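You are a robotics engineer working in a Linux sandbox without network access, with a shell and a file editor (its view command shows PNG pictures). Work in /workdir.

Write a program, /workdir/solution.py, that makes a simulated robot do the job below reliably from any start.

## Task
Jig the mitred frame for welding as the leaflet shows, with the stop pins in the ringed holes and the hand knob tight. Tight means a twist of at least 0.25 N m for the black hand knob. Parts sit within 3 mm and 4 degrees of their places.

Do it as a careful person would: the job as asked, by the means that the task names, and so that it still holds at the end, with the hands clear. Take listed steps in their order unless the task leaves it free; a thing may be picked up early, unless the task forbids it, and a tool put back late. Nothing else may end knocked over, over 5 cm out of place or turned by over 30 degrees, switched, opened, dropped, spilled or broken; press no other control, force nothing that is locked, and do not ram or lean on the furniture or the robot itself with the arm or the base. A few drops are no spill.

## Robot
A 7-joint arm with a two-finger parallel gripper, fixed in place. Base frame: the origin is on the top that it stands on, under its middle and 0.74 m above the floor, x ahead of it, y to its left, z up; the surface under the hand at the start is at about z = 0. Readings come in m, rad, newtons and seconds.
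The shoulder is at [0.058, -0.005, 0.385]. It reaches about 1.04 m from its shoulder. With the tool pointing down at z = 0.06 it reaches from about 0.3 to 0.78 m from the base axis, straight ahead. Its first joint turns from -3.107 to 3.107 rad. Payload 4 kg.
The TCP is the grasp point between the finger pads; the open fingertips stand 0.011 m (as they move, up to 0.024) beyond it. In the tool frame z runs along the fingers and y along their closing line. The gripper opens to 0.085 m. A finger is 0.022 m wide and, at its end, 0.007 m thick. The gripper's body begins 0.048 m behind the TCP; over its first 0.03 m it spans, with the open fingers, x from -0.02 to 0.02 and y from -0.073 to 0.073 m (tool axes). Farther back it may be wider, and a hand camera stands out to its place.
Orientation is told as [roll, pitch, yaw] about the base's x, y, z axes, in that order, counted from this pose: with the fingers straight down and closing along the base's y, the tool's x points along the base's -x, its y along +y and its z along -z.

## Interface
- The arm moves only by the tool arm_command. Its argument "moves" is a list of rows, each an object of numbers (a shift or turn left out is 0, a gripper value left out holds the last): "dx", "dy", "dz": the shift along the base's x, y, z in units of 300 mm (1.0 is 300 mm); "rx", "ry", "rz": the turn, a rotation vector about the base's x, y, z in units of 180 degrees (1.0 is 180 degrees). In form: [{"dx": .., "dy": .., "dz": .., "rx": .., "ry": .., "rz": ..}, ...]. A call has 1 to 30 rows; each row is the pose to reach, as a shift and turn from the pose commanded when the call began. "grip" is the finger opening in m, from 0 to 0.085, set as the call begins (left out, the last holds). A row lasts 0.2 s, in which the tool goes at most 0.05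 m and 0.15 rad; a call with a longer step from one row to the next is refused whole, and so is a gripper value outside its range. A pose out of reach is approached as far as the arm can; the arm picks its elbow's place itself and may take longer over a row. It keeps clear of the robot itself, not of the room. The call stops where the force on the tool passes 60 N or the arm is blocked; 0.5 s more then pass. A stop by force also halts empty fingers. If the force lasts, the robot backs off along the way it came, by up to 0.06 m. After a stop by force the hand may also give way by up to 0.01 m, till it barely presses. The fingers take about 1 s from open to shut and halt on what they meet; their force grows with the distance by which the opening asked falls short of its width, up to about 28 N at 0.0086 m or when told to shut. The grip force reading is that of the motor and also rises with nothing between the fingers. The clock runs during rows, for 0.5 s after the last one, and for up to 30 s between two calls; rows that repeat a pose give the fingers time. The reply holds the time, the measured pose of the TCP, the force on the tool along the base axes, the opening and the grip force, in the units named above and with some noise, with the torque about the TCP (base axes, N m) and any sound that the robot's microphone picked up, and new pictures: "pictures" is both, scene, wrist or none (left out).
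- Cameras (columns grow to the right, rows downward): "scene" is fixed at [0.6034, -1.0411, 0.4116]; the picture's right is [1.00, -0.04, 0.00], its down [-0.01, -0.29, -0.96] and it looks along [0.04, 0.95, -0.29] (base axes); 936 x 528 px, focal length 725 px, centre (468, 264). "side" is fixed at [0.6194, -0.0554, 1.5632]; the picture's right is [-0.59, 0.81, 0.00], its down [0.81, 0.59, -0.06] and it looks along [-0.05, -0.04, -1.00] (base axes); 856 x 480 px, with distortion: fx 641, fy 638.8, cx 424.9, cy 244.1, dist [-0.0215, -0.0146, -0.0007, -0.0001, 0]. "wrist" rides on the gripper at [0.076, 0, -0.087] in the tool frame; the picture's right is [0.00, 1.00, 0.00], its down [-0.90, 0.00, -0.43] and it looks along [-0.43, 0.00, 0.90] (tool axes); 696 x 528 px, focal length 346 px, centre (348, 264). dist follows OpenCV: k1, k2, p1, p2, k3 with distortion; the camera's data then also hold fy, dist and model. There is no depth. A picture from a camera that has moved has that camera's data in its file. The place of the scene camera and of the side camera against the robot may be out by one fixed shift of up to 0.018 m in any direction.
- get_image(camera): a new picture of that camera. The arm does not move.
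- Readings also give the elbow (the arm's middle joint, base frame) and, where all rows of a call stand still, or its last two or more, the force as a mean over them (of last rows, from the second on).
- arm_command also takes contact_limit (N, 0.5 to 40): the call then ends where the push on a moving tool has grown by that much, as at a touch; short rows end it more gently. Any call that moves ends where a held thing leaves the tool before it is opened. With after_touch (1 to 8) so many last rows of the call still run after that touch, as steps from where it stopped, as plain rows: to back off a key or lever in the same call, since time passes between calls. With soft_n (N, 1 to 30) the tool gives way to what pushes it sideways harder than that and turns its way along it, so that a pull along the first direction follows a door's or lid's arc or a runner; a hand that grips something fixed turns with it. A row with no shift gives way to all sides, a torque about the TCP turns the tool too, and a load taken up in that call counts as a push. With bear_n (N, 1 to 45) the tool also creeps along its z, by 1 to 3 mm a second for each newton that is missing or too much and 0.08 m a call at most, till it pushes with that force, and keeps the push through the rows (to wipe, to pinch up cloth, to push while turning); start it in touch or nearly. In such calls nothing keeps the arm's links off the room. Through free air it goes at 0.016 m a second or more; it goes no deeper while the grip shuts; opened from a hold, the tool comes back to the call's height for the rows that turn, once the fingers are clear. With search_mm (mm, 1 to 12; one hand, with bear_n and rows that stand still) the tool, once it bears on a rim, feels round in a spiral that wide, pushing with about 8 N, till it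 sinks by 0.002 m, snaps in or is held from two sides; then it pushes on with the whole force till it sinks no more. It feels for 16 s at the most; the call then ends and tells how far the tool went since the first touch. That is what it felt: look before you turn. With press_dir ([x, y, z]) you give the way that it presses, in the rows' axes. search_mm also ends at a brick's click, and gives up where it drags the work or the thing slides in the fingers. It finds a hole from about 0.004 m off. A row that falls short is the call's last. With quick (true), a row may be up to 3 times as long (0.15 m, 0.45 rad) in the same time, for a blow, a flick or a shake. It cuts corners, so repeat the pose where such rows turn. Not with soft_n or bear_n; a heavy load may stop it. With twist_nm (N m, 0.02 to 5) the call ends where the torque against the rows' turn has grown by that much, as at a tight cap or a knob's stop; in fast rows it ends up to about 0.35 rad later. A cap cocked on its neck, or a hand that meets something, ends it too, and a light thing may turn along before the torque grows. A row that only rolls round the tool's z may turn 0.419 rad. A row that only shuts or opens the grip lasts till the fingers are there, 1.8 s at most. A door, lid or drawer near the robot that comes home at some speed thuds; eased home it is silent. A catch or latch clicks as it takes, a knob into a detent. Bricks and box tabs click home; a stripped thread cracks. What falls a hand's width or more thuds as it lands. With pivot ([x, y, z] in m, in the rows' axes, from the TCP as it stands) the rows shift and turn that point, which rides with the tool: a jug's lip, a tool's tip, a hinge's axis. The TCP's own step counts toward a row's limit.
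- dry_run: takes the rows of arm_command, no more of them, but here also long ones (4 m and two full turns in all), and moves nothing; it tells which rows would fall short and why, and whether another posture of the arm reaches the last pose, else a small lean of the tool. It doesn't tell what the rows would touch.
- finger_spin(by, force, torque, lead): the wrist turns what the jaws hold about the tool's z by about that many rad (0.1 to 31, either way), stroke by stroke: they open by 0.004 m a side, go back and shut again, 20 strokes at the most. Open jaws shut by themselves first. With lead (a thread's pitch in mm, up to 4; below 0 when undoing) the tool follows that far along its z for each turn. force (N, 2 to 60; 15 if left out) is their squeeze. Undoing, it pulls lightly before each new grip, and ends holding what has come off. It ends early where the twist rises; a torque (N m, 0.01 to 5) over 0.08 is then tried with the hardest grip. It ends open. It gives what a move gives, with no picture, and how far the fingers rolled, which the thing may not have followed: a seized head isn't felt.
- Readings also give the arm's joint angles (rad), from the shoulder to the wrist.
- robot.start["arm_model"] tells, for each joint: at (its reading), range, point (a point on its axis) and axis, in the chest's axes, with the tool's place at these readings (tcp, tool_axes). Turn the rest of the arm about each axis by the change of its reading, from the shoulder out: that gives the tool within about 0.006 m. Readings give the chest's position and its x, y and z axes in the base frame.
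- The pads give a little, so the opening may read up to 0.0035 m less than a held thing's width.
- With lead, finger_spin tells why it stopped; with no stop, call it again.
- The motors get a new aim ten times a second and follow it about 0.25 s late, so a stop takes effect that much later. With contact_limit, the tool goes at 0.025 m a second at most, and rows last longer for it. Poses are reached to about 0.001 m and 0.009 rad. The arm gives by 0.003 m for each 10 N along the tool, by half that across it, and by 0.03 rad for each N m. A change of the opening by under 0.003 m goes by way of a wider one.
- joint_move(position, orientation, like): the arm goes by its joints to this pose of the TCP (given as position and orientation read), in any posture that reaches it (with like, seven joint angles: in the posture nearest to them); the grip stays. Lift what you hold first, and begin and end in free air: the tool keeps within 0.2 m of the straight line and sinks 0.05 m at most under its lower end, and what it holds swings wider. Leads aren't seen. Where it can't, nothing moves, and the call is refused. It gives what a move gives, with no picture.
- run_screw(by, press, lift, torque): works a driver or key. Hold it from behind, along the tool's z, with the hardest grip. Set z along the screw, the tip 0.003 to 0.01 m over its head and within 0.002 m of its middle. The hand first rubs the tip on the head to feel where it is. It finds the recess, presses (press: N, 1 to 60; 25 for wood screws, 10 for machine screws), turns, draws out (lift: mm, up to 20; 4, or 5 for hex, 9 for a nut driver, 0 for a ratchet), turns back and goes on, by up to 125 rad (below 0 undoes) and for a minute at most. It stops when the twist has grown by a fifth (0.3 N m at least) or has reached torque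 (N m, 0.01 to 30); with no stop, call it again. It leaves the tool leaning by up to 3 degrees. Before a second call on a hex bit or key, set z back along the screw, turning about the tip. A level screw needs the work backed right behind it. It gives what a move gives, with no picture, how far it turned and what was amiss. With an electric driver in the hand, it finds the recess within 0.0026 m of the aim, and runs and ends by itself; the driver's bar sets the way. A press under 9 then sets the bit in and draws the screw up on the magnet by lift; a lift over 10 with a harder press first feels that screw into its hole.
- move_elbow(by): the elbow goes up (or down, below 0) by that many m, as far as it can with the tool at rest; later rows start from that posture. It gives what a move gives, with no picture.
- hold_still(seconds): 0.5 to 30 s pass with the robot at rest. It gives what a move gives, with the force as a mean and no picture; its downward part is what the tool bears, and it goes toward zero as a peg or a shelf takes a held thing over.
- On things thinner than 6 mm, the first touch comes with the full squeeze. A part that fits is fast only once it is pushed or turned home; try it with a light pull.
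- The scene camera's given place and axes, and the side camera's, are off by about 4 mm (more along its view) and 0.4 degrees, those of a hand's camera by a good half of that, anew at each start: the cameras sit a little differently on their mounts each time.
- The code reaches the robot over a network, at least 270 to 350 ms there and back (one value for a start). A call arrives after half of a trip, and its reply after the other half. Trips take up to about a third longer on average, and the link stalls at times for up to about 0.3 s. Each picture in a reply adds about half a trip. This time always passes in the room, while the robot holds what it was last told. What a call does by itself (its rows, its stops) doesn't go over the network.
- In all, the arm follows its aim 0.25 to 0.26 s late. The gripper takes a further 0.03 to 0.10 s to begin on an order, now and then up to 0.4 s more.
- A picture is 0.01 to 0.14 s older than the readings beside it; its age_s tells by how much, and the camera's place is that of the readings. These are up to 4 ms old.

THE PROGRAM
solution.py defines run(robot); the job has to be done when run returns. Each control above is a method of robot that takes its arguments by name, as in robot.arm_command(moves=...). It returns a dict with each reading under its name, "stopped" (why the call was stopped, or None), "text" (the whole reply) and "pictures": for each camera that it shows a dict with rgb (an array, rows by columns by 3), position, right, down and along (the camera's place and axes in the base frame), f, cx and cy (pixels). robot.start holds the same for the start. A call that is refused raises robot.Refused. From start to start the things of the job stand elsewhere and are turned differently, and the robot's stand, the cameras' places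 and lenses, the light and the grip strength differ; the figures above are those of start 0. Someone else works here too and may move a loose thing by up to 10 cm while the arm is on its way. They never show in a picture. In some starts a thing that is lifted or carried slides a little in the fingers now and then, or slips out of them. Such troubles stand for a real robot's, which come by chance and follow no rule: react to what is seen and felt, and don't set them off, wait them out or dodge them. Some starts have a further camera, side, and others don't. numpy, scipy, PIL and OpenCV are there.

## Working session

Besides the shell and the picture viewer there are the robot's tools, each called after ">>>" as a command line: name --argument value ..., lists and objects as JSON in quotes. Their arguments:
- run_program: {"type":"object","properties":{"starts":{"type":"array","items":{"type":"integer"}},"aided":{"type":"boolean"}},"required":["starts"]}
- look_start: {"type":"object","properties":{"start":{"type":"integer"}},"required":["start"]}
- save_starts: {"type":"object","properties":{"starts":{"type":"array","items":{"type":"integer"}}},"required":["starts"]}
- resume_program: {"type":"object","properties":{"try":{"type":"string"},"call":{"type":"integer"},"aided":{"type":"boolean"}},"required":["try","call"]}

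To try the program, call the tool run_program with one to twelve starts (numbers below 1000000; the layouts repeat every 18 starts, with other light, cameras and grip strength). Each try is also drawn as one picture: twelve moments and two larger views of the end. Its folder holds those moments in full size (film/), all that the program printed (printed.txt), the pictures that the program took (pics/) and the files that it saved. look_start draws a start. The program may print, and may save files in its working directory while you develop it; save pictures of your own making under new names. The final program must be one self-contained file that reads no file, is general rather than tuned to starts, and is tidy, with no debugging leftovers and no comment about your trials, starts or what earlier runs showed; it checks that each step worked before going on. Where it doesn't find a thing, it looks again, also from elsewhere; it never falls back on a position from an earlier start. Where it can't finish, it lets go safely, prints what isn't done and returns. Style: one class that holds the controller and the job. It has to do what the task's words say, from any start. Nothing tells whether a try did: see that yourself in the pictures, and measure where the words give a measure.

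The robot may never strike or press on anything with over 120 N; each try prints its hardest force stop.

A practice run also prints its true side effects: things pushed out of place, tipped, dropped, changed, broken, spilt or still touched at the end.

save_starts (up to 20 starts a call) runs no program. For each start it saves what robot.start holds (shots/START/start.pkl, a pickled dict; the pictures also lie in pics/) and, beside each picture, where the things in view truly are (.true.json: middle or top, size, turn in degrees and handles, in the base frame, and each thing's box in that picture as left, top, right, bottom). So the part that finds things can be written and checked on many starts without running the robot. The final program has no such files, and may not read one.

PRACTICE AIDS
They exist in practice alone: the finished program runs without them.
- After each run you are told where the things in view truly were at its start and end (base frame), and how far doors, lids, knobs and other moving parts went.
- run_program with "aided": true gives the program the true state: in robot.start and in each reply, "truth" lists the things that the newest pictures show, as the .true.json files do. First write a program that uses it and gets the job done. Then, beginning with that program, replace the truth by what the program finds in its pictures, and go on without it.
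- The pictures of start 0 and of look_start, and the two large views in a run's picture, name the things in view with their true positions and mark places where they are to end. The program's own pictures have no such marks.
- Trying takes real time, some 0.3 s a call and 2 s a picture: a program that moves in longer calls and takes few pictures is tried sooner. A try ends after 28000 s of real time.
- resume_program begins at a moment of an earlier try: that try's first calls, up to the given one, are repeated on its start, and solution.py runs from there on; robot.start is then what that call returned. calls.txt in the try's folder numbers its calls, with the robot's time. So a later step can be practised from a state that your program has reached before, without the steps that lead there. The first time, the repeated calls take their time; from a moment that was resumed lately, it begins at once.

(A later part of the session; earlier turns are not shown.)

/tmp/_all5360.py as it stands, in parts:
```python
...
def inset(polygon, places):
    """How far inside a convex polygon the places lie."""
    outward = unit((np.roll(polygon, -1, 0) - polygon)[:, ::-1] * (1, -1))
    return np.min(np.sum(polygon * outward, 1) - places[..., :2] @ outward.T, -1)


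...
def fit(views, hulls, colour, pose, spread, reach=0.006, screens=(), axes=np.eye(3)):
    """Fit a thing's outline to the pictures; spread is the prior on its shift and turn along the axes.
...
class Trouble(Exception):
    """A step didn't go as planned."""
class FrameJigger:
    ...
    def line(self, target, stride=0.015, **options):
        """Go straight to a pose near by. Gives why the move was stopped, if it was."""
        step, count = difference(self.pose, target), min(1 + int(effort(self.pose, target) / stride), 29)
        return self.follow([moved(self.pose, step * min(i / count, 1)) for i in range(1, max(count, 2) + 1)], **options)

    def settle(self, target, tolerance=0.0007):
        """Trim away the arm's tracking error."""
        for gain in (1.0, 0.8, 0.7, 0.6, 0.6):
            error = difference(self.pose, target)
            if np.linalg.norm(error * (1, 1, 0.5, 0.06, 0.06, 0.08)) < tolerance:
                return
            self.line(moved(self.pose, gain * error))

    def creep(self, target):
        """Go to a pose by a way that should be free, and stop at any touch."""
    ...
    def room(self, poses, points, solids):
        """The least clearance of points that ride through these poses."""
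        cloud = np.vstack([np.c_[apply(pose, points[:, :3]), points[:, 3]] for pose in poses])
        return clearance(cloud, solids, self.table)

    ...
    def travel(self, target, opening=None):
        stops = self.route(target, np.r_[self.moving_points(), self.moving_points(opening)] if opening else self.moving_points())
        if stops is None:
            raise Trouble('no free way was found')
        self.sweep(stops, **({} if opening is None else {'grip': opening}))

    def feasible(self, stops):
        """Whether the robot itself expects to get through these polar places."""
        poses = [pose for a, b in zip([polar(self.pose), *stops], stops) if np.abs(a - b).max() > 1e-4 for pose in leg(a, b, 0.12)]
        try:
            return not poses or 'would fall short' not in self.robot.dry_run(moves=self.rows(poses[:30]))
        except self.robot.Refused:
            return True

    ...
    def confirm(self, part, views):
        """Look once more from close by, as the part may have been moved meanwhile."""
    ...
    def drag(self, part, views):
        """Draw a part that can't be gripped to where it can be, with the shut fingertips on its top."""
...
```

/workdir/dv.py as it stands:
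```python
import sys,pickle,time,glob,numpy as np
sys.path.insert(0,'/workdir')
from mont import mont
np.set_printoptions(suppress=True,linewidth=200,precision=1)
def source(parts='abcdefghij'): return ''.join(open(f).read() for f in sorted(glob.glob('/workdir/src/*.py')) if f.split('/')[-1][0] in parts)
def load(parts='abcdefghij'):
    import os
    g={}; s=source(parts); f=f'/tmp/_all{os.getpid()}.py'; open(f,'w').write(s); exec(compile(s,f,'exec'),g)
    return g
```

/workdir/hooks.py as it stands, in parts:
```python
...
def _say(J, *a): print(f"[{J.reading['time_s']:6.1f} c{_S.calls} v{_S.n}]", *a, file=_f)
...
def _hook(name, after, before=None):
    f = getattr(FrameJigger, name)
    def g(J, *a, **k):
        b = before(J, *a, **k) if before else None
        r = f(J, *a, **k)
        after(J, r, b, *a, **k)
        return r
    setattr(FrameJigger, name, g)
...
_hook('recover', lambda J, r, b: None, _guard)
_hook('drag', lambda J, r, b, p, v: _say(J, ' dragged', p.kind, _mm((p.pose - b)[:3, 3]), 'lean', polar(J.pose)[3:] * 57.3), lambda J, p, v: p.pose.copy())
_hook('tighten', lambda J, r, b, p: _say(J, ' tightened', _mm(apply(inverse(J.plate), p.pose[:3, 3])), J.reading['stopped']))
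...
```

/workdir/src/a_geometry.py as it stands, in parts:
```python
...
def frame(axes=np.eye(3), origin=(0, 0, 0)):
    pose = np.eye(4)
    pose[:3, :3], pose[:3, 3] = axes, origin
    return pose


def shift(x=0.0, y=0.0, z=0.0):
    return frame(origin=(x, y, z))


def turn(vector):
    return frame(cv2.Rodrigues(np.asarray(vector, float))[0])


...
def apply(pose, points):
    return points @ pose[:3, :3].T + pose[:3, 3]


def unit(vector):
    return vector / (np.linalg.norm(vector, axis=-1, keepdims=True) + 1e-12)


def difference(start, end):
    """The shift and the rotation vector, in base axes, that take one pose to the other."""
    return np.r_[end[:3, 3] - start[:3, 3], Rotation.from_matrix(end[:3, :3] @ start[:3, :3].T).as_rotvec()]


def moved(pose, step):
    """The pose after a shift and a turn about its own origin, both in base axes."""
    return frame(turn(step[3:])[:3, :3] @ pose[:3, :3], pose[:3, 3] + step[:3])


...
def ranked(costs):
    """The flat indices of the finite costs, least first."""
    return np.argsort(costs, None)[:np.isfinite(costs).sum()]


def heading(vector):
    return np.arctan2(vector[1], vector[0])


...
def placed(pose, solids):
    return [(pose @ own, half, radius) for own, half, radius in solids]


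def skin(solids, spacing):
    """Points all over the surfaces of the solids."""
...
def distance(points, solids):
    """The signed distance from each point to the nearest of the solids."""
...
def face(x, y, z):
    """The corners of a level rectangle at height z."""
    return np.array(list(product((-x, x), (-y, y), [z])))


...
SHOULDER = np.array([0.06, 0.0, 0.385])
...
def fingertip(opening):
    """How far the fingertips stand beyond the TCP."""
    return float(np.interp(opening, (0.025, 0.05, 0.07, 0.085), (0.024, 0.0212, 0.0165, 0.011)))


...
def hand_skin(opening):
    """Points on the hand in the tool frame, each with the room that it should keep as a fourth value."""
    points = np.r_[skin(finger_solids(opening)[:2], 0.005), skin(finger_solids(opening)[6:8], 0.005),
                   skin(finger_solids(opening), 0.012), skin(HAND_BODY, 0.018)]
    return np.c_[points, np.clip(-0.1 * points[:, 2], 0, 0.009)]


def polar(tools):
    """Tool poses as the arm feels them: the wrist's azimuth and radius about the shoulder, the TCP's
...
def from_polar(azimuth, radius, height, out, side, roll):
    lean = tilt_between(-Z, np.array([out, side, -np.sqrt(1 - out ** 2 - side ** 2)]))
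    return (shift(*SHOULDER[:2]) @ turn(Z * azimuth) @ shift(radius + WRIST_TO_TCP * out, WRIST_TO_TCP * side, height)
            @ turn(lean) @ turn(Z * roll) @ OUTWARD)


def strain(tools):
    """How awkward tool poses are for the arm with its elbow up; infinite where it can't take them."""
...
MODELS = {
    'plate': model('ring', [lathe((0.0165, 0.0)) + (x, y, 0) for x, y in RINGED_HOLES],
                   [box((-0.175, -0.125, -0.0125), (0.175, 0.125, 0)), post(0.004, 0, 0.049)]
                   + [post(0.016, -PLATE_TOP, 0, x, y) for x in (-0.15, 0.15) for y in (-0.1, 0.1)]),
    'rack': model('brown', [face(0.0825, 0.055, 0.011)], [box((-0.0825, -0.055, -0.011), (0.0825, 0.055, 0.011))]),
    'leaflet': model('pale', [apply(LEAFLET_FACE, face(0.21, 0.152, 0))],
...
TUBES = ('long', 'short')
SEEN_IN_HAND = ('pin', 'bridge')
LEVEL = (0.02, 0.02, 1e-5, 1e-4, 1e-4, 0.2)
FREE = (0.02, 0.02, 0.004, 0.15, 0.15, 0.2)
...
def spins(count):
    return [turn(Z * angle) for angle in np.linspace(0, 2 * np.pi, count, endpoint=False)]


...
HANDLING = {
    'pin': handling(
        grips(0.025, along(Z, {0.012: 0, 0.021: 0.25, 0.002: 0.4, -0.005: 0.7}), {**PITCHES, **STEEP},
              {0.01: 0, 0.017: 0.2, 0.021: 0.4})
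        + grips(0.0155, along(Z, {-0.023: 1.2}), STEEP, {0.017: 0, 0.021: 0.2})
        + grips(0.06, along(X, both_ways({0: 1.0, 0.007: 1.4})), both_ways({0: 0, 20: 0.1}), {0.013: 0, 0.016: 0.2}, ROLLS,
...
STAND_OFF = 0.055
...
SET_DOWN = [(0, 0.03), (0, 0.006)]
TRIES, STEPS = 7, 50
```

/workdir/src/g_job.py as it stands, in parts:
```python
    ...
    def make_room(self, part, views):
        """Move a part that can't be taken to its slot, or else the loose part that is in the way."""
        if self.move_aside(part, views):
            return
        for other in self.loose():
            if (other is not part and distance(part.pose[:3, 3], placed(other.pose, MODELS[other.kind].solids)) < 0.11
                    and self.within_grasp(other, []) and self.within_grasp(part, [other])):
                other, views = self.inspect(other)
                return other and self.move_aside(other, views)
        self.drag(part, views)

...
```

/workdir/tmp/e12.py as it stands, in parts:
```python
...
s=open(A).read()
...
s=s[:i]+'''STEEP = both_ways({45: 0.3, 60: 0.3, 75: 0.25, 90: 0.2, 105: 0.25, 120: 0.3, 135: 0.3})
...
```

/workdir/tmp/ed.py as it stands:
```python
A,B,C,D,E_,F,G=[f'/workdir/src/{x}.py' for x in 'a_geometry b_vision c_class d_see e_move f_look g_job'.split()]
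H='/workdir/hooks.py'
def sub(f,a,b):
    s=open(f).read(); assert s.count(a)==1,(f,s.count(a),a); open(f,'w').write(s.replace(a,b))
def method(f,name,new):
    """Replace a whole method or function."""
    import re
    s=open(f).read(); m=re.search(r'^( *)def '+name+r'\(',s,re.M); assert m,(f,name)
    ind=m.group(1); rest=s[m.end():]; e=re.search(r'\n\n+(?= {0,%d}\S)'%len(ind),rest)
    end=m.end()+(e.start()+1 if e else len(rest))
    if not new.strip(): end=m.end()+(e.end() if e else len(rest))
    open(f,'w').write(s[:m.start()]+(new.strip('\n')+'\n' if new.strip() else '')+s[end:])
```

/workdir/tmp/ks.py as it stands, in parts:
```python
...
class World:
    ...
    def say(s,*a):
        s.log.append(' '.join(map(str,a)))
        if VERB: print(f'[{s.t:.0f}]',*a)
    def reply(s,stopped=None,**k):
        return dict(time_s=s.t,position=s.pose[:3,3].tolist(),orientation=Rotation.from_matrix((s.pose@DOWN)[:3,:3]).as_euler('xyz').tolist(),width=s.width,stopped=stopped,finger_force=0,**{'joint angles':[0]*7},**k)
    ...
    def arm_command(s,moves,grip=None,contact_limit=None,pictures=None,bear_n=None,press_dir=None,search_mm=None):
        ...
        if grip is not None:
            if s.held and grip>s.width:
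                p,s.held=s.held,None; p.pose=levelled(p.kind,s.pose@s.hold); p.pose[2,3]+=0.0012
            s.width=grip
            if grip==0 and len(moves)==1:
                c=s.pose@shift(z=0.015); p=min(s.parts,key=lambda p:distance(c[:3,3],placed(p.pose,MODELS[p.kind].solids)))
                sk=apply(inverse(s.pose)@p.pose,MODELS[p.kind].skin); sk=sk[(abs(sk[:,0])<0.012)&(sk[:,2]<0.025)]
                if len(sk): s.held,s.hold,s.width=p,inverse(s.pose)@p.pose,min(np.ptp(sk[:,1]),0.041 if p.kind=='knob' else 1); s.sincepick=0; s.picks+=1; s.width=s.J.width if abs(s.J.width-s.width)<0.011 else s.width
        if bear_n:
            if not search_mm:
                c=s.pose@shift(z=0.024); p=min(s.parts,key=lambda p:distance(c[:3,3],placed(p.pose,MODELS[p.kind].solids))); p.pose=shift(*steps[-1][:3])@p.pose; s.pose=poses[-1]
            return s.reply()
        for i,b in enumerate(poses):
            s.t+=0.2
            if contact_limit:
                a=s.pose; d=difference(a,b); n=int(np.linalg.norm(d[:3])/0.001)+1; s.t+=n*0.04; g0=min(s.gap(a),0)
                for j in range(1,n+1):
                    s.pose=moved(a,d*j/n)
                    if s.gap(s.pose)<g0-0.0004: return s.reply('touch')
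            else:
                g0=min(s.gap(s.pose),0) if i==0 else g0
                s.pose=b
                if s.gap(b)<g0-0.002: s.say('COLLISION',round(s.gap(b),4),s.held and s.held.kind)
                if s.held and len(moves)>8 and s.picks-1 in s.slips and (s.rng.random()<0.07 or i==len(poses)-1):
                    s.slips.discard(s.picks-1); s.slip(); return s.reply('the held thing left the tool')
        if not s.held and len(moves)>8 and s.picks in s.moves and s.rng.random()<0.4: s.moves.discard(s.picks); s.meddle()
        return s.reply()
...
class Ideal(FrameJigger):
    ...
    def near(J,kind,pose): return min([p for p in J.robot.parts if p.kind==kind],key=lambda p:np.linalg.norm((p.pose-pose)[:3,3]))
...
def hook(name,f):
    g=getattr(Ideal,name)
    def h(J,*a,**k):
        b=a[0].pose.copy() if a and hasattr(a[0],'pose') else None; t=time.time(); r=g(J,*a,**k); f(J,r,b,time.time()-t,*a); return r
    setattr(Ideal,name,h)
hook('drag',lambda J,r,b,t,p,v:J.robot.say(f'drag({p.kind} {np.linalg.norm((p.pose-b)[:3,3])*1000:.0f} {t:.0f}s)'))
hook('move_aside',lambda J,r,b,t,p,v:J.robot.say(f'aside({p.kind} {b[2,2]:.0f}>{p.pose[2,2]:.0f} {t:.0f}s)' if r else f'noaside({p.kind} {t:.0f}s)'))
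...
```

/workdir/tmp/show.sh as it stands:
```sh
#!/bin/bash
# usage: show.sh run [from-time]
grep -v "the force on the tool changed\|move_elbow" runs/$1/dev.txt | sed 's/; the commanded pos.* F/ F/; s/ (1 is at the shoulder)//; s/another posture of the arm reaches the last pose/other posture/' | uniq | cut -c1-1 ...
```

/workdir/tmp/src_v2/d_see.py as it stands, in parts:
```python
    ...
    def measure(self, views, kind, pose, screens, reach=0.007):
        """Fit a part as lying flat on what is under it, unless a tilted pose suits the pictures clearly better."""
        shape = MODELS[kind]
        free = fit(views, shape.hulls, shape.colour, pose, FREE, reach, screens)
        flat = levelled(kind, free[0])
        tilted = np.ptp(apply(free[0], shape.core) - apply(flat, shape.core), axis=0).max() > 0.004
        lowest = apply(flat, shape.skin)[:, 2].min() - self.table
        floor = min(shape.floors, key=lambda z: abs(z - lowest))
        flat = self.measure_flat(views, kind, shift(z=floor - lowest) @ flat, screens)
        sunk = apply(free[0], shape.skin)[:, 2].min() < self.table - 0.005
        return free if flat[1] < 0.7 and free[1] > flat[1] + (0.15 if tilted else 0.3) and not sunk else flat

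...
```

```bash
cd /workdir; tmp/show.sh 015_start36; echo; tmp/show.sh 015_start42
```

```text
[  12.2 c4 v0]  unwound [-0.37, 0.461, 0.258, 1.379, -0.117, 1.314, -2.51]
[  80.3 c37 v14] survey 12 plate (456.1,3.5,41.5) -45.03 mount [ 79.7   1.7 -89.9] ['stand', 'plate', 'leaflet', 'wall', 'rack', 'cradle', 'clutter'] [] lacks []
[ 111.7 c44 v16] inspect long (693.8,-293.0,12.0) moved(-0.3,-1.3,0.0) q0.78 err(-1.1,1.0,-1.0) tilt 0/0 dyaw 0.1 known 12
[ 111.7 c45 v16]  plan long lean0 roll75 grip(0.0,0.0,16.5) open43 slide0 goal(0.0,75.0,12.5) err(-1.1,1.0,-1.0) tilt 0/0 dyaw 0.1
   TROUBLE the long is no longer where it was c48
[ 133.4 c55 v19] inspect long (693.6,-294.2,12.0) moved(94.4,-14.5,-0.8) q0.85 err(1.0,1.8,-2.2) tilt 14/0 dyaw 0.1 known 12
[ 133.4 c55 v19]  plan long None err(1.0,1.8,-2.2) tilt 14/0 dyaw 0.1
[ 143.0 c61 v21] inspect long (872.3,-341.2,12.0) moved(2.5,6.6,0.1) q0.78 err(-7.1,-2.1,-1.1) tilt 9/0 dyaw -0.6 known 12
[ 143.0 c61 v21]  plan long None err(-7.1,-2.1,-1.1) tilt 9/0 dyaw -0.6
[ 152.3 c67 v23] inspect long (787.9,-308.8,11.3) moved(-0.0,-2.3,-0.5) q0.86 err(-0.8,0.4,-2.3) tilt 8/0 dyaw 0.4 known 12
[ 152.3 c67 v23]  plan long None err(-0.8,0.4,-2.3) tilt 8/0 dyaw 0.4
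[ 152.3 c67 v23]  plan long None err(-7.1,-2.1,-1.1) tilt 9/0 dyaw -0.6
[ 171.6 c74 v24]  dragged long (-85.0,73.2,1.2) lean [16.8 -1.  -3.9]
[ 180.9 c80 v26] inspect long (702.9,-238.0,12.0) moved(82.2,-69.3,0.0) q0.82 err(-0.1,-0.2,-1.0) tilt 0/0 dyaw 0.0 known 12
[ 180.9 c80 v26]  plan long None err(-0.1,-0.2,-1.0) tilt 0/0 dyaw 0.0
[ 180.9 c80 v26]  plan long None err(-7.1,-2.1,-1.1) tilt 9/0 dyaw -0.6
[ 200.5 c87 v27]  dragged long (-85.0,73.7,-0.0) lean [17.  -1.  -3.8]
[ 209.8 c93 v29] inspect long (700.0,-233.5,12.0) moved(85.7,-75.8,-0.0) q0.73 err(-1.1,0.7,-1.0) tilt 0/0 dyaw -0.7 known 12
[ 209.8 c93 v29]  plan long None err(-1.1,0.7,-1.0) tilt 0/0 dyaw -0.7
[ 209.8 c93 v29]  plan long None err(-7.1,-2.1,-1.1) tilt 9/0 dyaw -0.6
[ 229.7 c100 v30]  dragged long (-83.8,77.4,-0.0) lean [17.1 -1.2 -3.7]
[ 239.0 c106 v32] inspect long (701.9,-231.9,12.0) moved(68.3,-56.8,0.0) q0.56 err(-4.0,-1.9,-1.0) tilt 0/90 dyaw -0.0 known 12
[ 239.0 c106 v32]  plan long None err(-4.0,-1.9,-1.0) tilt 0/90 dyaw -0.0
[ 239.0 c106 v32]  plan long None err(-7.1,-2.1,-1.1) tilt 9/0 dyaw -0.6
[ 258.6 c113 v33]  dragged long (-94.4,59.3,-0.0) lean [16.9 -0.8 -2. ]
[ 267.9 c119 v35] inspect long (675.8,-229.4,12.0) moved(98.2,-65.2,0.0) q0.63 err(-1.7,-0.1,-1.0) tilt 0/90 dyaw -0.5 known 12
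[ 267.9 c119 v35]  plan long None err(-1.7,-0.1,-1.0) tilt 0/90 dyaw -0.5
[ 267.9 c119 v35]  plan long None err(-7.1,-2.1,-1.1) tilt 9/0 dyaw -0.6
   TROUBLE the long is no longer where it was c122
[ 287.0 c128 v38] inspect long (774.0,-294.7,12.0) moved(-1.2,2.0,1.5) q0.66 err(-2.4,-2.4,0.3) tilt 8/90 dyaw -0.5 known 12
[ 287.0 c128 v38]  plan long None err(-2.4,-2.4,0.3) tilt 8/90 dyaw -0.5
[ 287.0 c128 v38]  plan long None err(-7.1,-2.1,-1.1) tilt 9/0 dyaw -0.6
   TROUBLE the long was not under the fingers c133
[ 309.7 c139 v41] inspect long (776.8,-290.7,12.0) moved(-4.1,-5.1,-1.7) q0.67 err(-0.2,0.0,-2.7) tilt 7/90 dyaw 0.2 known 12
[ 309.7 c139 v41]  plan long None err(-0.2,0.0,-2.7) tilt 7/90 dyaw 0.2
[ 309.7 c139 v41]  plan long None err(-7.1,-2.1,-1.1) tilt 9/0 dyaw -0.6
[ 327.8 c145 v42]  dragged long (-70.5,89.6,1.7) lean [17.  -1.4 -5.3]
[ 337.1 c151 v44] inspect long (702.2,-206.3,12.0) moved(65.8,-77.2,0.0) q0.65 err(1.1,1.0,-1.0) tilt 0/90 dyaw -0.7 known 12
[ 337.1 c152 v44]  plan long lean28 roll84 grip(-33.4,0.0,17.7) open43 slide0 goal(0.0,75.0,12.5) err(1.1,1.0,-1.0) tilt 0/90 dyaw -0.7
[ 344.2 c155 v45]  plan long lean28 roll83 grip(-33.4,0.0,17.7) open43 slide0 goal(0.0,75.0,12.5) err(0.7,0.5,-1.0) tilt 0/90 dyaw -0.9
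[ 356.0 c162 v45]  picked w 0.0251 T [-0.07, 0.06, 0.04]
[ 379.6 c171 v45]  let go (0.8,75.4,13.3)
[ 388.5 c176 v46]  check long BAD (1.8,2.6,-0.0) q0.64 err(1.5,1.7,-1.0) tilt 0/90 dyaw -0.3
[ 398.1 c182 v48] inspect short (787.2,-42.2,12.0) moved(0.6,-1.2,-0.0) q0.82 err(0.4,-0.0,-1.0) tilt 0/0 dyaw 0.7 known 12
[ 398.1 c183 v48]  plan short lean7 roll66 grip(32.0,0.0,16.4) open43 slide0 goal(124.7,0.0,12.5) err(0.4,-0.0,-1.0) tilt 0/0 dyaw 0.7
[ 404.8 c186 v49]  plan short lean7 roll65 grip(32.0,0.0,16.4) open43 slide0 goal(124.7,0.0,12.5) err(-1.2,0.5,-1.0) tilt 0/0 dyaw -0.6
[ 418.6 c195 v49]  picked w 0.0249 T [-0.04, -0.01, -0.03]
[ 432.7 c201 v49]  let go (124.6,0.3,12.8)
[ 439.4 c206 v50]  check short OK (1.3,0.8,-0.0) q0.63 err(0.8,0.8,-1.0) tilt 0/0 dyaw 0.0
[ 450.8 c213 v52] inspect short (431.5,-243.3,12.0) moved(-0.3,-0.9,0.0) q0.70 err(-1.8,0.1,-1.0) tilt 0/0 dyaw -1.0 known 12
[ 450.8 c214 v52]  plan short lean0 roll41 grip(30.0,0.0,16.5) open43 slide0 goal(-124.7,0.0,12.5) err(-1.8,0.1,-1.0) tilt 0/0 dyaw -1.0
[ 456.7 c217 v53]  plan short lean0 roll42 grip(30.0,0.0,16.5) open43 slide0 goal(-124.7,0.0,12.5) err(-0.3,-0.1,-1.0) tilt 0/0 dyaw 0.3
[ 469.5 c225 v53]  picked w 0.0249 T [-0.01, -0.1, 0.02]
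   TROUBLE the short would not go down c229
[ 501.5 c240 v53]  let go (140.3,-204.8,-29.5)
[ 513.4 c248 v55] inspect short (410.3,-240.5,12.0) moved(0.7,0.0,0.0) q0.75 err(-0.2,0.5,-1.0) tilt 0/0 dyaw 0.3 known 12
[ 513.4 c249 v55]  plan short lean0 roll4 grip(30.0,-0.0,16.5) open43 slide0 goal(-124.7,0.0,12.5) err(-0.2,0.5,-1.0) tilt 0/0 dyaw 0.3
[ 519.2 c252 v56]  plan short lean0 roll4 grip(30.0,-0.0,16.5) open43 slide0 goal(-124.7,0.0,12.5) err(-0.6,0.3,-1.0) tilt 0/0 dyaw 0.3
[ 529.3 c258 v56]  picked w 0.0247 T [-0.02, -0.08, -0.04]
   TROUBLE the short would not go down c264
[ 564.4 c275 v56]  let go (139.6,-204.2,-28.7)
[ 576.3 c283 v58] inspect short (410.4,-239.5,12.9) moved(-0.2,-0.1,-0.8) q0.90 err(-0.0,0.4,-1.0) tilt 0/0 dyaw -0.0 known 12
[ 576.3 c284 v58]  plan short lean0 roll4 grip(30.0,-0.0,16.5) open43 slide0 goal(-124.7,0.0,12.5) err(-0.0,0.4,-1.0) tilt 0/0 dyaw -0.0
[ 582.3 c287 v59]  plan short lean0 roll4 grip(30.0,0.0,16.5) open43 slide0 goal(-124.7,0.0,12.5) err(-0.1,0.3,-1.0) tilt 0/0 dyaw -0.0
[ 592.6 c293 v59]  picked w 0.0249 T [-0.02, -0.04, -0.01]
   TROUBLE the short would not go down c297
[ 624.9 c308 v59]  let go (139.8,-204.8,-29.0)
[ 636.8 c316 v61] inspect short (410.0,-240.1,12.5) moved(-0.1,0.1,-0.5) q0.89 err(-0.0,-0.1,-1.0) tilt 0/0 dyaw -0.1 known 12
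[ 636.8 c317 v61]  plan short lean0 roll4 grip(30.0,-0.0,16.5) open43 slide0 goal(-124.7,0.0,12.5) err(-0.0,-0.1,-1.0) tilt 0/0 dyaw -0.1
[ 642.7 c320 v62]  plan short lean0 roll4 grip(30.0,0.0,16.5) open43 slide0 goal(-124.7,0.0,12.5) err(-0.1,-0.2,-1.0) tilt 0/0 dyaw -0.0
[ 655.3 c328 v62]  picked w 0.0248 T [-0.02, -0.04, 0.03]
   TROUBLE the short would not go down c333
Traceback (most recent call last):
  File "solution.py", line 1610, in run
    try: _run(_Robot(robot))
         ~~~~^^^^^^^^^^^^^^^
  File "solution.py", line 1540, in run
    FrameJigger(robot).run()
    ~~~~~~~~~~~~~~~~~~~~~~^^
  File "solution.py", line 1531, in run
    self.do_job()
    ~~~~~~~~~~~^^
  File "solution.py", line 1618, in _job
    if J.open_slots(kind): J.attempt(J.fetch, kind)
                           ~~~~~~~~~^^^^^^^^^^^^^^^
  File "solution.py", line 1498, in attempt
    self.recover()
    ~~~~~~~~~~~~^^
  File "solution.py", line 1571, in g
    b = before(J, *a, **k) if before else None
        ~~~~~~^^^^^^^^^^^^
  File "solution.py", line 1598, in _guard
    if _LIMIT.seen > _LIMIT.troubles or J.reading['time_s'] > _LIMIT.time: raise _Abort('dev abort')
                                                                           ^^^^^^^^^^^^^^^^^^^^^^^^^
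<run_path>._Abort: dev abort

real 611 cpu 84 calls 333 views 62

[  13.7 c4 v0]  unwound [0.321, 0.532, -0.188, 1.557, 0.11, 1.063, 2.604]
[  80.1 c36 v14] survey 12 plate (385.4,74.5,42.4) -44.94 mount [ 77.5  -0.7 -88.4] ['stand', 'plate', 'leaflet', 'wall', 'rack', 'cradle', 'clutter'] [] lacks []
[ 111.5 c43 v16] inspect long (668.4,-149.8,12.9) moved(0.8,0.9,0.0) q0.82 err(1.0,0.6,-0.1) tilt 0/0 dyaw 0.7 known 12
[ 111.5 c44 v16]  plan long lean0 roll62 grip(0.0,0.0,16.5) open43 slide0 goal(0.0,75.0,12.5) err(1.0,0.6,-0.1) tilt 0/0 dyaw 0.7
[ 120.3 c47 v17]  plan long lean0 roll62 grip(0.0,0.0,16.5) open43 slide0 goal(0.0,75.0,12.5) err(0.1,0.6,-0.1) tilt 0/0 dyaw 0.3
[ 136.3 c57 v17]  picked w 0.025 T [0.0, 0.0, 0.01]
[ 160.2 c70 v17]  let go (0.4,75.3,12.0)
[ 169.4 c75 v18]  check long BAD (1.2,0.6,-0.0) q0.80 err(0.3,0.6,-0.1) tilt 0/0 dyaw 0.2
[ 178.2 c81 v20] inspect long (439.6,127.2,54.9) moved(-0.0,-0.0,-0.0) q0.86 err(0.3,0.5,-0.1) tilt 0/0 dyaw 0.0 known 12
[ 178.2 c82 v20]  plan long lean0 roll-63 grip(0.0,0.0,16.5) open43 slide0 goal(0.0,75.0,12.5) err(0.3,0.5,-0.1) tilt 0/0 dyaw 0.0
[ 187.0 c85 v21]  plan long lean0 roll-64 grip(0.0,-0.0,16.5) open43 slide0 goal(0.0,75.0,12.5) err(0.2,0.4,-0.1) tilt 0/0 dyaw 0.0
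[ 210.2 c100 v21]  let go (0.5,74.7,13.5)
[ 219.3 c105 v22]  check long OK (0.3,-0.2,-0.0) q0.85 err(0.2,0.5,-0.1) tilt 0/0 dyaw -0.0
[ 230.5 c111 v24] inspect long (685.7,-289.5,12.9) moved(1.4,0.7,-0.0) q0.81 err(0.2,0.1,-0.1) tilt 0/0 dyaw 0.4 known 12
[ 230.5 c112 v24]  plan long lean0 roll-115 grip(0.0,0.0,16.5) open43 slide0 goal(-0.0,-75.0,12.5) err(0.2,0.1,-0.1) tilt 0/0 dyaw 0.4
[ 240.9 c116 v25]  plan long lean0 roll-115 grip(0.0,-0.0,16.5) open43 slide0 goal(-0.0,-75.0,12.5) err(-1.4,0.2,-0.1) tilt 0/0 dyaw -0.3
[ 259.1 c128 v25]  picked w 0.0245 T [0.02, -0.01, -0.01]
[ 282.8 c141 v25]  let go (0.2,-74.8,11.4)
[ 291.4 c146 v26]  check long OK (0.1,0.0,-0.0) q0.77 err(-0.6,0.2,-0.1) tilt 0/0 dyaw 0.1
[ 301.5 c152 v28] inspect short (542.7,-37.3,12.9) moved(-0.2,-0.8,0.0) q0.89 err(-0.4,0.3,-0.1) tilt 0/0 dyaw 0.2 known 12
[ 301.5 c152 v28]  plan short None err(-0.4,0.3,-0.1) tilt 0/0 dyaw 0.2
[ 312.3 c158 v30] inspect short (557.6,-143.9,12.9) moved(0.3,-0.1,0.0) q0.76 err(-0.1,0.1,-0.1) tilt 0/0 dyaw 0.6 known 12
[ 312.3 c159 v30]  plan short lean0 roll66 grip(30.0,0.0,16.5) open43 slide0 goal(-124.7,-0.0,12.5) err(-0.1,0.1,-0.1) tilt 0/0 dyaw 0.6
[ 321.3 c162 v31]  plan short lean0 roll65 grip(30.0,0.0,16.5) open43 slide0 goal(-124.7,-0.0,12.5) err(-0.6,0.1,-0.1) tilt 0/0 dyaw 0.1
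[ 335.6 c171 v31]  picked w 0.0249 T [0.03, -0.04, -0.02]
[ 354.4 c180 v31]  let go (-124.4,-0.8,13.2)
[ 361.5 c185 v32]  check short BAD (-2.1,-0.8,-0.0) q0.76 err(-1.6,-0.5,-0.1) tilt 0/0 dyaw -0.7
[ 370.3 c191 v34] inspect short (296.3,160.5,54.9) moved(0.6,0.2,-0.0) q0.82 err(-1.0,-0.8,-0.1) tilt 0/0 dyaw -0.5 known 12
[ 381.3 c197 v36] inspect short (542.5,-38.1,12.9) moved(0.6,0.6,-0.0) q0.88 err(0.3,0.3,-0.1) tilt 0/0 dyaw 0.3 known 12
[ 381.3 c197 v36]  plan short None err(0.3,0.3,-0.1) tilt 0/0 dyaw 0.3
   TROUBLE the short is no longer where it was c200
[ 401.9 c206 v39] inspect short (543.0,-37.5,12.9) moved(-5.5,-88.1,0.0) q0.71 err(-0.1,0.5,-0.1) tilt 0/0 dyaw -0.2 known 12
[ 401.9 c207 v39]  plan short lean0 roll-115 grip(-30.0,0.0,16.5) open43 slide0 goal(124.7,0.0,12.5) err(-0.1,0.5,-0.1) tilt 0/0 dyaw -0.2
[ 412.4 c211 v40]  plan short lean0 roll-115 grip(-30.0,0.0,16.5) open43 slide0 goal(124.7,0.0,12.5) err(0.8,0.2,-0.1) tilt 0/0 dyaw 0.2
[ 423.0 c217 v40]  picked w 0.0247 T [-0.01, 0.04, 0.02]
[ 447.4 c227 v40]  let go (122.7,0.8,13.4)
[ 454.1 c232 v41]  check short BAD (-3.0,-1.0,-0.0) q0.80 err(-0.9,0.6,-0.1) tilt 0/0 dyaw -0.9
[ 464.4 c239 v43] inspect short (475.1,-10.8,54.9) moved(-0.7,-0.6,-0.0) q0.75 err(0.0,0.6,-0.1) tilt 0/0 dyaw -0.2 known 12
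[ 464.4 c240 v43]  plan short lean0 roll44 grip(-30.0,0.0,16.5) open43 slide12 goal(124.7,0.0,12.5) err(0.0,0.6,-0.1) tilt 0/0 dyaw -0.2
[ 470.5 c243 v44]  plan short lean0 roll44 grip(-30.0,0.0,16.5) open43 slide12 goal(124.7,0.0,12.5) err(0.6,0.6,-0.1) tilt 0/0 dyaw 0.2
[ 484.8 c252 v44]  let go (124.7,-0.0,13.2)
[ 491.6 c257 v45]  check short OK (-0.1,0.6,-0.0) q0.70 err(0.6,0.8,-0.1) tilt 0/0 dyaw 0.2
[ 501.1 c263 v47]  verify long q0.88 off(0.8,1.1,0.0) s1.00 err(-0.2,1.0,-0.1) tilt 0/0 dyaw -0.5
[ 501.1 c263 v47]  verify long q0.74 off(2.6,1.3,0.0) s1.00 err(1.9,-1.2,-0.1) tilt 0/0 dyaw 0.6
[ 510.4 c269 v49] inspect long (332.3,21.4,54.9) moved(-0.5,0.1,0.0) q0.79 err(-0.2,0.4,-0.1) tilt 0/0 dyaw 0.1 known 12
[ 510.4 c269 v49]  verify short q0.85 off(1.5,0.9,0.0) s1.00 err(-1.0,-0.6,-0.1) tilt 0/0 dyaw 0.3
[ 510.4 c269 v49]  verify short q0.91 off(1.6,0.2,0.0) s1.00 err(-1.0,-0.0,-0.1) tilt 0/0 dyaw -0.4
[ 510.4 c269 v49] verified [6, 0, 0, 1, 1]
real 459 cpu 43 calls 272 views 49
```

```bash
cd /workdir/tmp && cat v3.py vw.py && python3 v3.py 015_start36:20,21,43,44
```

```text
from vw import *
G=dv.load(); globals().update(G)
ims=[]
for a in sys.argv[1:]:
    r,ns=a.split(':'); S={i[0]:i for i in stream(r)}
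    for n in map(int,ns.split(',')):
        it=S[n]; J=state(G,it); v=view(G,r,it,J)
        im=draw(G,v,[(MODELS[p.kind].hulls,p.pose if p is not J.held else J.pose@J.hold,(0,0,255)) for p in J.parts]); cv2.putText(im,f'{r} {n}',(5,20),0,0.6,(0,255,255),1); ims.append(im)
while len(ims)%2: ims.append(0*ims[0])
cv2.imwrite('o.png',np.vstack([np.hstack(ims[i:i+2]) for i in range(0,len(ims),2)]))
import sys,pickle,glob,cv2,numpy as np
sys.path.insert(0,'/workdir')
import dv
from types import SimpleNamespace
def stream(run):
    f=open(f'/workdir/runs/{run}/views.pkl','rb'); out=[]
    while True:
        try: out.append(pickle.load(f))
        except EOFError: return out
def state(G,item):
    J=G['FrameJigger'].__new__(G['FrameJigger']); vars(J).update(item[4]); J.reading=item[6]; return J
def view(G,run,item,J=None):
    v=SimpleNamespace(**item[2]); v.rgb=cv2.imread(sorted(glob.glob(f'/workdir/runs/{run}/pics/*_wrist.png'),key=lambda f:int(f.split('/')[-1].split('_')[0]))[item[0]])[...,::-1].copy()
    (J or state(G,item)).develop(v); return v
def draw(G,v,items,k=1,crop=None):
    im=cv2.resize(v.rgb[...,::-1].copy(),None,fx=k,fy=k,interpolation=cv2.INTER_CUBIC)
    im=(255*(im/255.)**0.7).astype(np.uint8)
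    for hulls,pose,c in items:
        for u in G['project'](v,G['outline'](v,hulls,pose,3./k)[0])[0]:
            u=np.rint((u+0.5)*k-0.5).astype(int)
            if 0<=u[0]<im.shape[1] and 0<=u[1]<im.shape[0]: im[u[1],u[0]]=c
    if crop is not None:
        c,w,h=crop; x,y=(np.clip(G['project'](v,c)[0],(w,h),(696-w,528-h))*k).astype(int); im=im[max(y-h*k,0):y+h*k,max(x-w*k,0):x+w*k]
    return im
def recal(G,r):
    """Plate and mount as the reading-based calibration gives them."""
    S=stream(r); J=state(G,S[14]); V=[view(G,r,it,J) for it in S[:14]]
    for v,it in zip(V,S): v.hand=state(G,it).pose; v.eye=v.hand@J.mount
    J.calibrate(V); J.calibrate(V); return J.plate,J.mount,J.table,J.fixtures['plate']
def both(G,r,it,cal=None):
    J=state(G,it)
    if cal: J.plate,J.mount,J.table,J.fixtures['plate']=cal
    v=view(G,r,it,J); v.hand=J.pose; v.eye=v.hand@J.mount
    return J,v
def true_pose(G,it,kind,pose):
    t=min([t for t in it[5] if kind in t['name']],key=lambda t:np.linalg.norm(t['centre']-pose[:3,3]))
    return t
```

View /workdir/tmp/o.png

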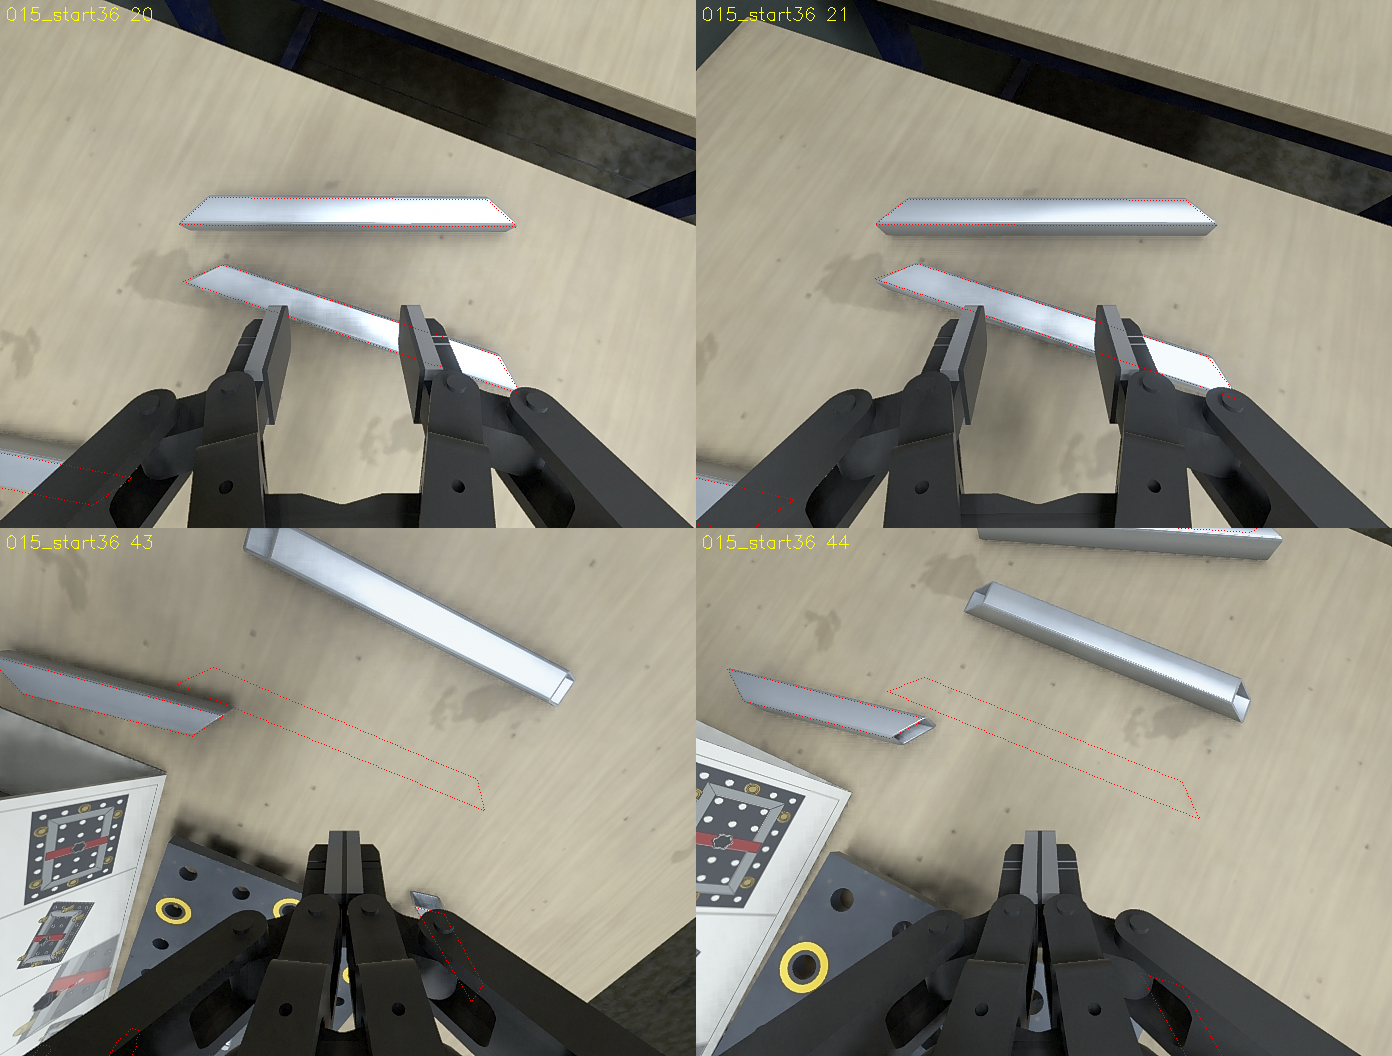

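```bash
cd /workdir/tmp && cat > e13.py <<'EOF'
from ed import *
method(G,'drags','''
    def hardship(self, part, pose):
        """Roughly how hard a part would be to grip at a pose, for want of reach or of room."""
        how, radius = HANDLING[part.kind], np.hypot(*(pose[:3, 3] - SHOULDER)[:2])
        reach = (strain((pose @ how.turns[::3])[:, None] @ how.tools) + how.costs).min()
        gap = distance(apply(pose, 0.4 * MODELS[part.kind].core), self.solids(part)).min()
        return min(reach, 1.5) + 6 * max(radius - 0.7, 0.25 - radius, 0) + 30 * max(0.042 - gap, 0)

    def shoves(self, part):
        """Level pushes, best first, as (point pushed, direction, length, the part's likely pose after it).

        A bar is pushed lengthwise, or else near an end, where it swings round rather than rolls over.
        """
        shape, solids, options = MODELS[part.kind], self.solids(part), []
        own, size = np.insert(shape.skin + 0.001 * part.pose[2, :3], 3, 0, 1), np.ptp(shape.skin[:, 0])
        needed = min(self.room([part.pose], own, solids), 0.004) - 0.0015
        lengthwise = turn(Z * heading(part.pose[:3, 2 if part.kind == 'pin' else 0]))
        levers = {0: (0.99, 1), size / 2 - 0.035: (0, 0.3), 0.035 - size / 2: (0, 0.3)} if size > 0.1 else {0: (0, 1)}
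        for spin, lever in product(spins(24), levers):
            way, pose, ends = (lengthwise @ spin)[:3, 0], part.pose, []
            if levers[lever][0] <= abs(spin[0, 0]) <= levers[lever][1]:
                for length in np.arange(0.01, 0.2 if lever else 0.065, 0.01):
                    arm = lever * unit(pose[:3, 0] * (1, 1, 0))
                    swing = np.cross(arm, 0.01 * way) / (lever ** 2 + (0.36 * size) ** 2)
                    pose = moved(pose, np.r_[0.01 * way - np.cross(swing, arm), swing])
                    if (abs(way @ unit(arm)) > 0.6 or inset(self.bench, pose[:3, 3]) < 0.06
                            or self.room([pose], own, solids) < needed):
                        break
                    ends.append((length + self.hardship(part, pose), apply(part.pose, lever * X), way, length, pose))
            options += sorted(ends[1:], key=lambda end: end[0])[:1]
        return [option[1:] for option in sorted(options, key=lambda option: option[0])]
''')
method(G,'presses','''
    def pusher(self, part, point, way, length):
        """The tool poses between which the shut fingers make a push, from just clear of the part on. None if none will do."""
        shape, hand, solids = MODELS[part.kind], hand_skin(0.0), self.solids(part)
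        heights, backs = apply(part.pose, shape.skin)[:, 2], np.arange(0.2, 0, -0.003)
        tools = np.array([frame(from_polar(heading(point - SHOULDER), 0, 0, *stance)[:3, :3]) for stance in STANCES])
        tips = face(0.011, 0.007, fingertip(0)) @ tools[:, :3, :3].transpose(0, 2, 1)
        tools[:, :3, 3] = np.c_[point[:2] - tips.mean(1)[:, :2], heights.min() + 0.006 - tips[..., 2].min(1)]
        askew = 1 - np.abs(way @ unit(tools[:, :3, :2].transpose(0, 2, 1) * (1, 1, 0)).transpose(0, 2, 1)).max(1)
        for tool in tools[ranked(strain(shift(*(-0.03 * way)) @ tools) + strain(shift(*(length * way)) @ tools) + 2 * askew)]:
            low = apply(tool, hand[:, :3])
            low = low[low[:, 2] < heights.max() + 0.005] - backs[:, None, None] * way
            back = backs[np.argmax(distance(low, placed(part.pose, shape.solids)).min(1) < 0.005) - 1]
            path = [shift(*(way * gone)) @ tool for gone in np.linspace(-back, length + 0.006 - back, 8)]
            path = [shift(z=z) @ path[0] for z in (STAND_OFF, 0.035, 0.017)] + path
            if (np.isfinite(strain(np.array(path))).all() and self.room(path[3:4], hand, solids) > 0.001
                    and self.room(path, hand, solids) > 0.001 and self.feasible(polar(np.array(path)[[0, 3, -1]]))):
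                return path[3], path[-1]
        return None
''')
method(G,'drag','''
    def shove(self, part, views):
        """Push a part that can't be gripped to where it can be, with the side of the shut fingers."""
        for point, way, length, after in self.shoves(part):
            ends = self.pusher(part, point, way, length)
            if ends:
                break
        else:
            raise Trouble(f'the {part.kind} can be neither gripped nor pushed')
        self.travel(shift(z=STAND_OFF) @ ends[0], 0.0)
        self.confirm(part, views)
        self.settle(shift(z=STAND_OFF) @ ends[0])
        if self.creep(ends[0]):
            self.line(ends[1], contact_limit=14)
            self.line(shift(*(-0.006 * way)) @ self.pose)
            part.pose = after
        self.line(shift(z=STAND_OFF) @ self.pose)
''')
sub(G,"        self.drag(part, views)","        self.shove(part, views)")
sub(A,"TRIES, STEPS","STANCES = list(product(np.linspace(-0.6, 0.75, 19), np.linspace(-0.4, 0.4, 5), np.radians(range(-150, 151, 15))))\nTRIES, STEPS")
sub(A,"STANCES = list(product(np.linspace(-0.6, 0.75, 19), np.linspace(-0.4, 0.4, 5), np.radians(range(-150, 151, 15))))","STANCES = list(product(np.linspace(-0.6, 0.75, 19), np.linspace(-0.4, 0.4, 5), np.radians(range(-150, 151, 15))))")
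sub(H,"_hook('drag', lambda J, r, b, p, v: _say(J, ' dragged'","_hook('shove', lambda J, r, b, p, v: _say(J, ' shoved'")
sub(D,"free = fit(views, shape.hulls, shape.colour, pose, FREE, reach, screens)","free = fit(views, shape.hulls, shape.colour, pose, PITCHED if kind in TUBES else FREE, reach, screens, pose[:3, :3])")
sub(A,"IN_HAND = (","PITCHED = (0.02, 0.02, 0.004, 0.002, 0.15, 0.2)\nIN_HAND = (")
# simulator
sub('ks.py',"        if bear_n:","""        if contact_limit==14:
            s.pose=poses[-1]; s.shoved=True; return s.reply()
        if getattr(s,'shoved',0) and len(moves)<3: s.pose=poses[-1]; return s.reply()
        if bear_n:""")
sub('ks.py',"hook('drag',lambda J,r,b,t,p,v:J.robot.say(f'drag({p.kind} {np.linalg.norm((p.pose-b)[:3,3])*1000:.0f} {t:.0f}s)'))",
"""def _sh(J,r,b,t,p,v):
    W=J.robot; W.shoved=False; J.near(p.kind,b).pose=p.pose.copy(); d=difference(b,p.pose)
    W.say(f'shove({p.kind} {np.linalg.norm(d[:3])*1000:.0f}mm {d[5]*57.3:.0f}deg lean{polar(J.pose)[3]:.2f},{polar(J.pose)[4]:.1f} {t:.0f}s)')
hook('shove',_sh)""")
sub('ks.py',"if s.gap(b)<g0-0.002:","if s.gap(b)<g0-0.002 and not getattr(s,'shoved',0):")
EOF
python3 e13.py; (timeout 570 python3 ks.py 0 2 6 12 16 9 > ka.txt 2>&1 &  timeout 570 python3 ks.py 1 5 11 13 17 > kb.txt 2>&1; wait); cat ka.txt kb.txt | cut -c1-400
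```

```text
Traceback (most recent call last):
  File "/workdir/tmp/ks.py", line 112, in <module>
    hook('drag',lambda J,r,b,t,p,v:J.robot.say(f'drag({p.kind} {np.linalg.norm((p.pose-b)[:3,3])*1000:.0f} {t:.0f}s)'))
    ~~~~^^^^^^^^^^^^^^^^^^^^^^^^^^^^^^^^^^^^^^^^^^^^^^^^^^^^^^^^^^^^^^^^^^^^^^^^^^^^^^^^^^^^^^^^^^^^^^^^^^^^^^^^^^^^^^^
  File "/workdir/tmp/ks.py", line 108, in hook
    g=getattr(Ideal,name)
AttributeError: type object 'Ideal' has no attribute 'drag'
Traceback (most recent call last):
  File "/workdir/tmp/ks.py", line 112, in <module>
    hook('drag',lambda J,r,b,t,p,v:J.robot.say(f'drag({p.kind} {np.linalg.norm((p.pose-b)[:3,3])*1000:.0f} {t:.0f}s)'))
    ~~~~^^^^^^^^^^^^^^^^^^^^^^^^^^^^^^^^^^^^^^^^^^^^^^^^^^^^^^^^^^^^^^^^^^^^^^^^^^^^^^^^^^^^^^^^^^^^^^^^^^^^^^^^^^^^^^^
  File "/workdir/tmp/ks.py", line 108, in hook
    g=getattr(Ideal,name)
AttributeError: type object 'Ideal' has no attribute 'drag'Traceback (most recent call last):
  File "/workdir/tmp/e13.py", line 77, in <module>
    sub(A,"IN_HAND = (","PITCHED = (0.02, 0.02, 0.004, 0.002, 0.15, 0.2)\nIN_HAND = (")
    ~~~^^^^^^^^^^^^^^^^^^^^^^^^^^^^^^^^^^^^^^^^^^^^^^^^^^^^^^^^^^^^^^^^^^^^^^^^^^^^^^^^
  File "/workdir/tmp/ed.py", line 4, in sub
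    s=open(f).read(); assert s.count(a)==1,(f,s.count(a),a); open(f,'w').write(s.replace(a,b))
                             ^^^^^^^^^^^^^
AssertionError: ('/workdir/src/a_geometry.py', 2, 'IN_HAND = (')
```

```bash
cd /workdir/tmp && python3 - <<'EOF'
s=open('e13.py').read(); s='from ed import *\n'+s[s.index('sub(A,"IN_HAND = ("'):].replace('sub(A,"IN_HAND = (","PITCHED = (0.02, 0.02, 0.004, 0.002, 0.15, 0.2)\\nIN_HAND = (")','sub(A,"\\nIN_HAND = (","\\nPITCHED = (0.02, 0.02, 0.004, 0.002, 0.15, 0.2)\\nIN_HAND = (")')
exec(s)
EOF
(timeout 570 python3 ks.py 0 2 6 12 16 9 > ka.txt 2>&1 &  timeout 570 python3 ks.py 1 5 11 13 17 > kb.txt 2>&1; wait); cat ka.txt kb.txt | cut -c1-400
```

```text
0 ok 898s cpu38 aside(pin 0>0 12s) noaside(long 1s) shove(long 103mm -53deg lean0.75,-0.0 1s) aside(knob 1>1 3s)
2 ok 863s cpu228 noaside(short 3s) shove(short 20mm 0deg lean0.00,0.0 44s) noaside(short 3s) shove(short 20mm 0deg lean-0.00,0.0 45s) noaside(short 4s) shove(short 20mm 0deg lean0.00,0.0 41s) noaside(short 3s) shove(short 20mm 0deg lean0.00,0.0 38s) noaside(short 3s) shove(short 13mm 9deg lean-0.15,-0.0 20s)
1 ok 820s cpu35 "the pin caught on something" noaside(long 1s) shove(long 73mm -36deg lean0.37,-0.0 1s)
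```

```bash
cd /workdir/tmp; cat ka.txt kb.txt | cut -c1-400; pgrep -af ks.py; grep -n "def shove\|def pusher\|def hardship\|def drag\|PITCHED\|STANCES" ../src/*.py
```

```text
0 ok 898s cpu38 aside(pin 0>0 12s) noaside(long 1s) shove(long 103mm -53deg lean0.75,-0.0 1s) aside(knob 1>1 3s)
2 ok 863s cpu228 noaside(short 3s) shove(short 20mm 0deg lean0.00,0.0 44s) noaside(short 3s) shove(short 20mm 0deg lean-0.00,0.0 45s) noaside(short 4s) shove(short 20mm 0deg lean0.00,0.0 41s) noaside(short 3s) shove(short 20mm 0deg lean0.00,0.0 38s) noaside(short 3s) shove(short 13mm 9deg lean-0.15,-0.0 20s)
1 ok 820s cpu35 "the pin caught on something" noaside(long 1s) shove(long 73mm -36deg lean0.37,-0.0 1s)
../src/a_geometry.py:292:PITCHED = (0.02, 0.02, 0.004, 0.002, 0.15, 0.2)
../src/a_geometry.py:371:STANCES = list(product(np.linspace(-0.6, 0.75, 19), np.linspace(-0.4, 0.4, 5), np.radians(range(-150, 151, 15))))
../src/d_see.py:119:        free = fit(views, shape.hulls, shape.colour, pose, PITCHED if kind in TUBES else FREE, reach, screens, pose[:3, :3])
../src/g_job.py:190:    def hardship(self, part, pose):
../src/g_job.py:197:    def shoves(self, part):
../src/g_job.py:221:    def pusher(self, part, point, way, length):
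../src/g_job.py:225:        tools = np.array([frame(from_polar(heading(point - SHOULDER), 0, 0, *stance)[:3, :3]) for stance in STANCES])
../src/g_job.py:240:    def shove(self, part, views):
```

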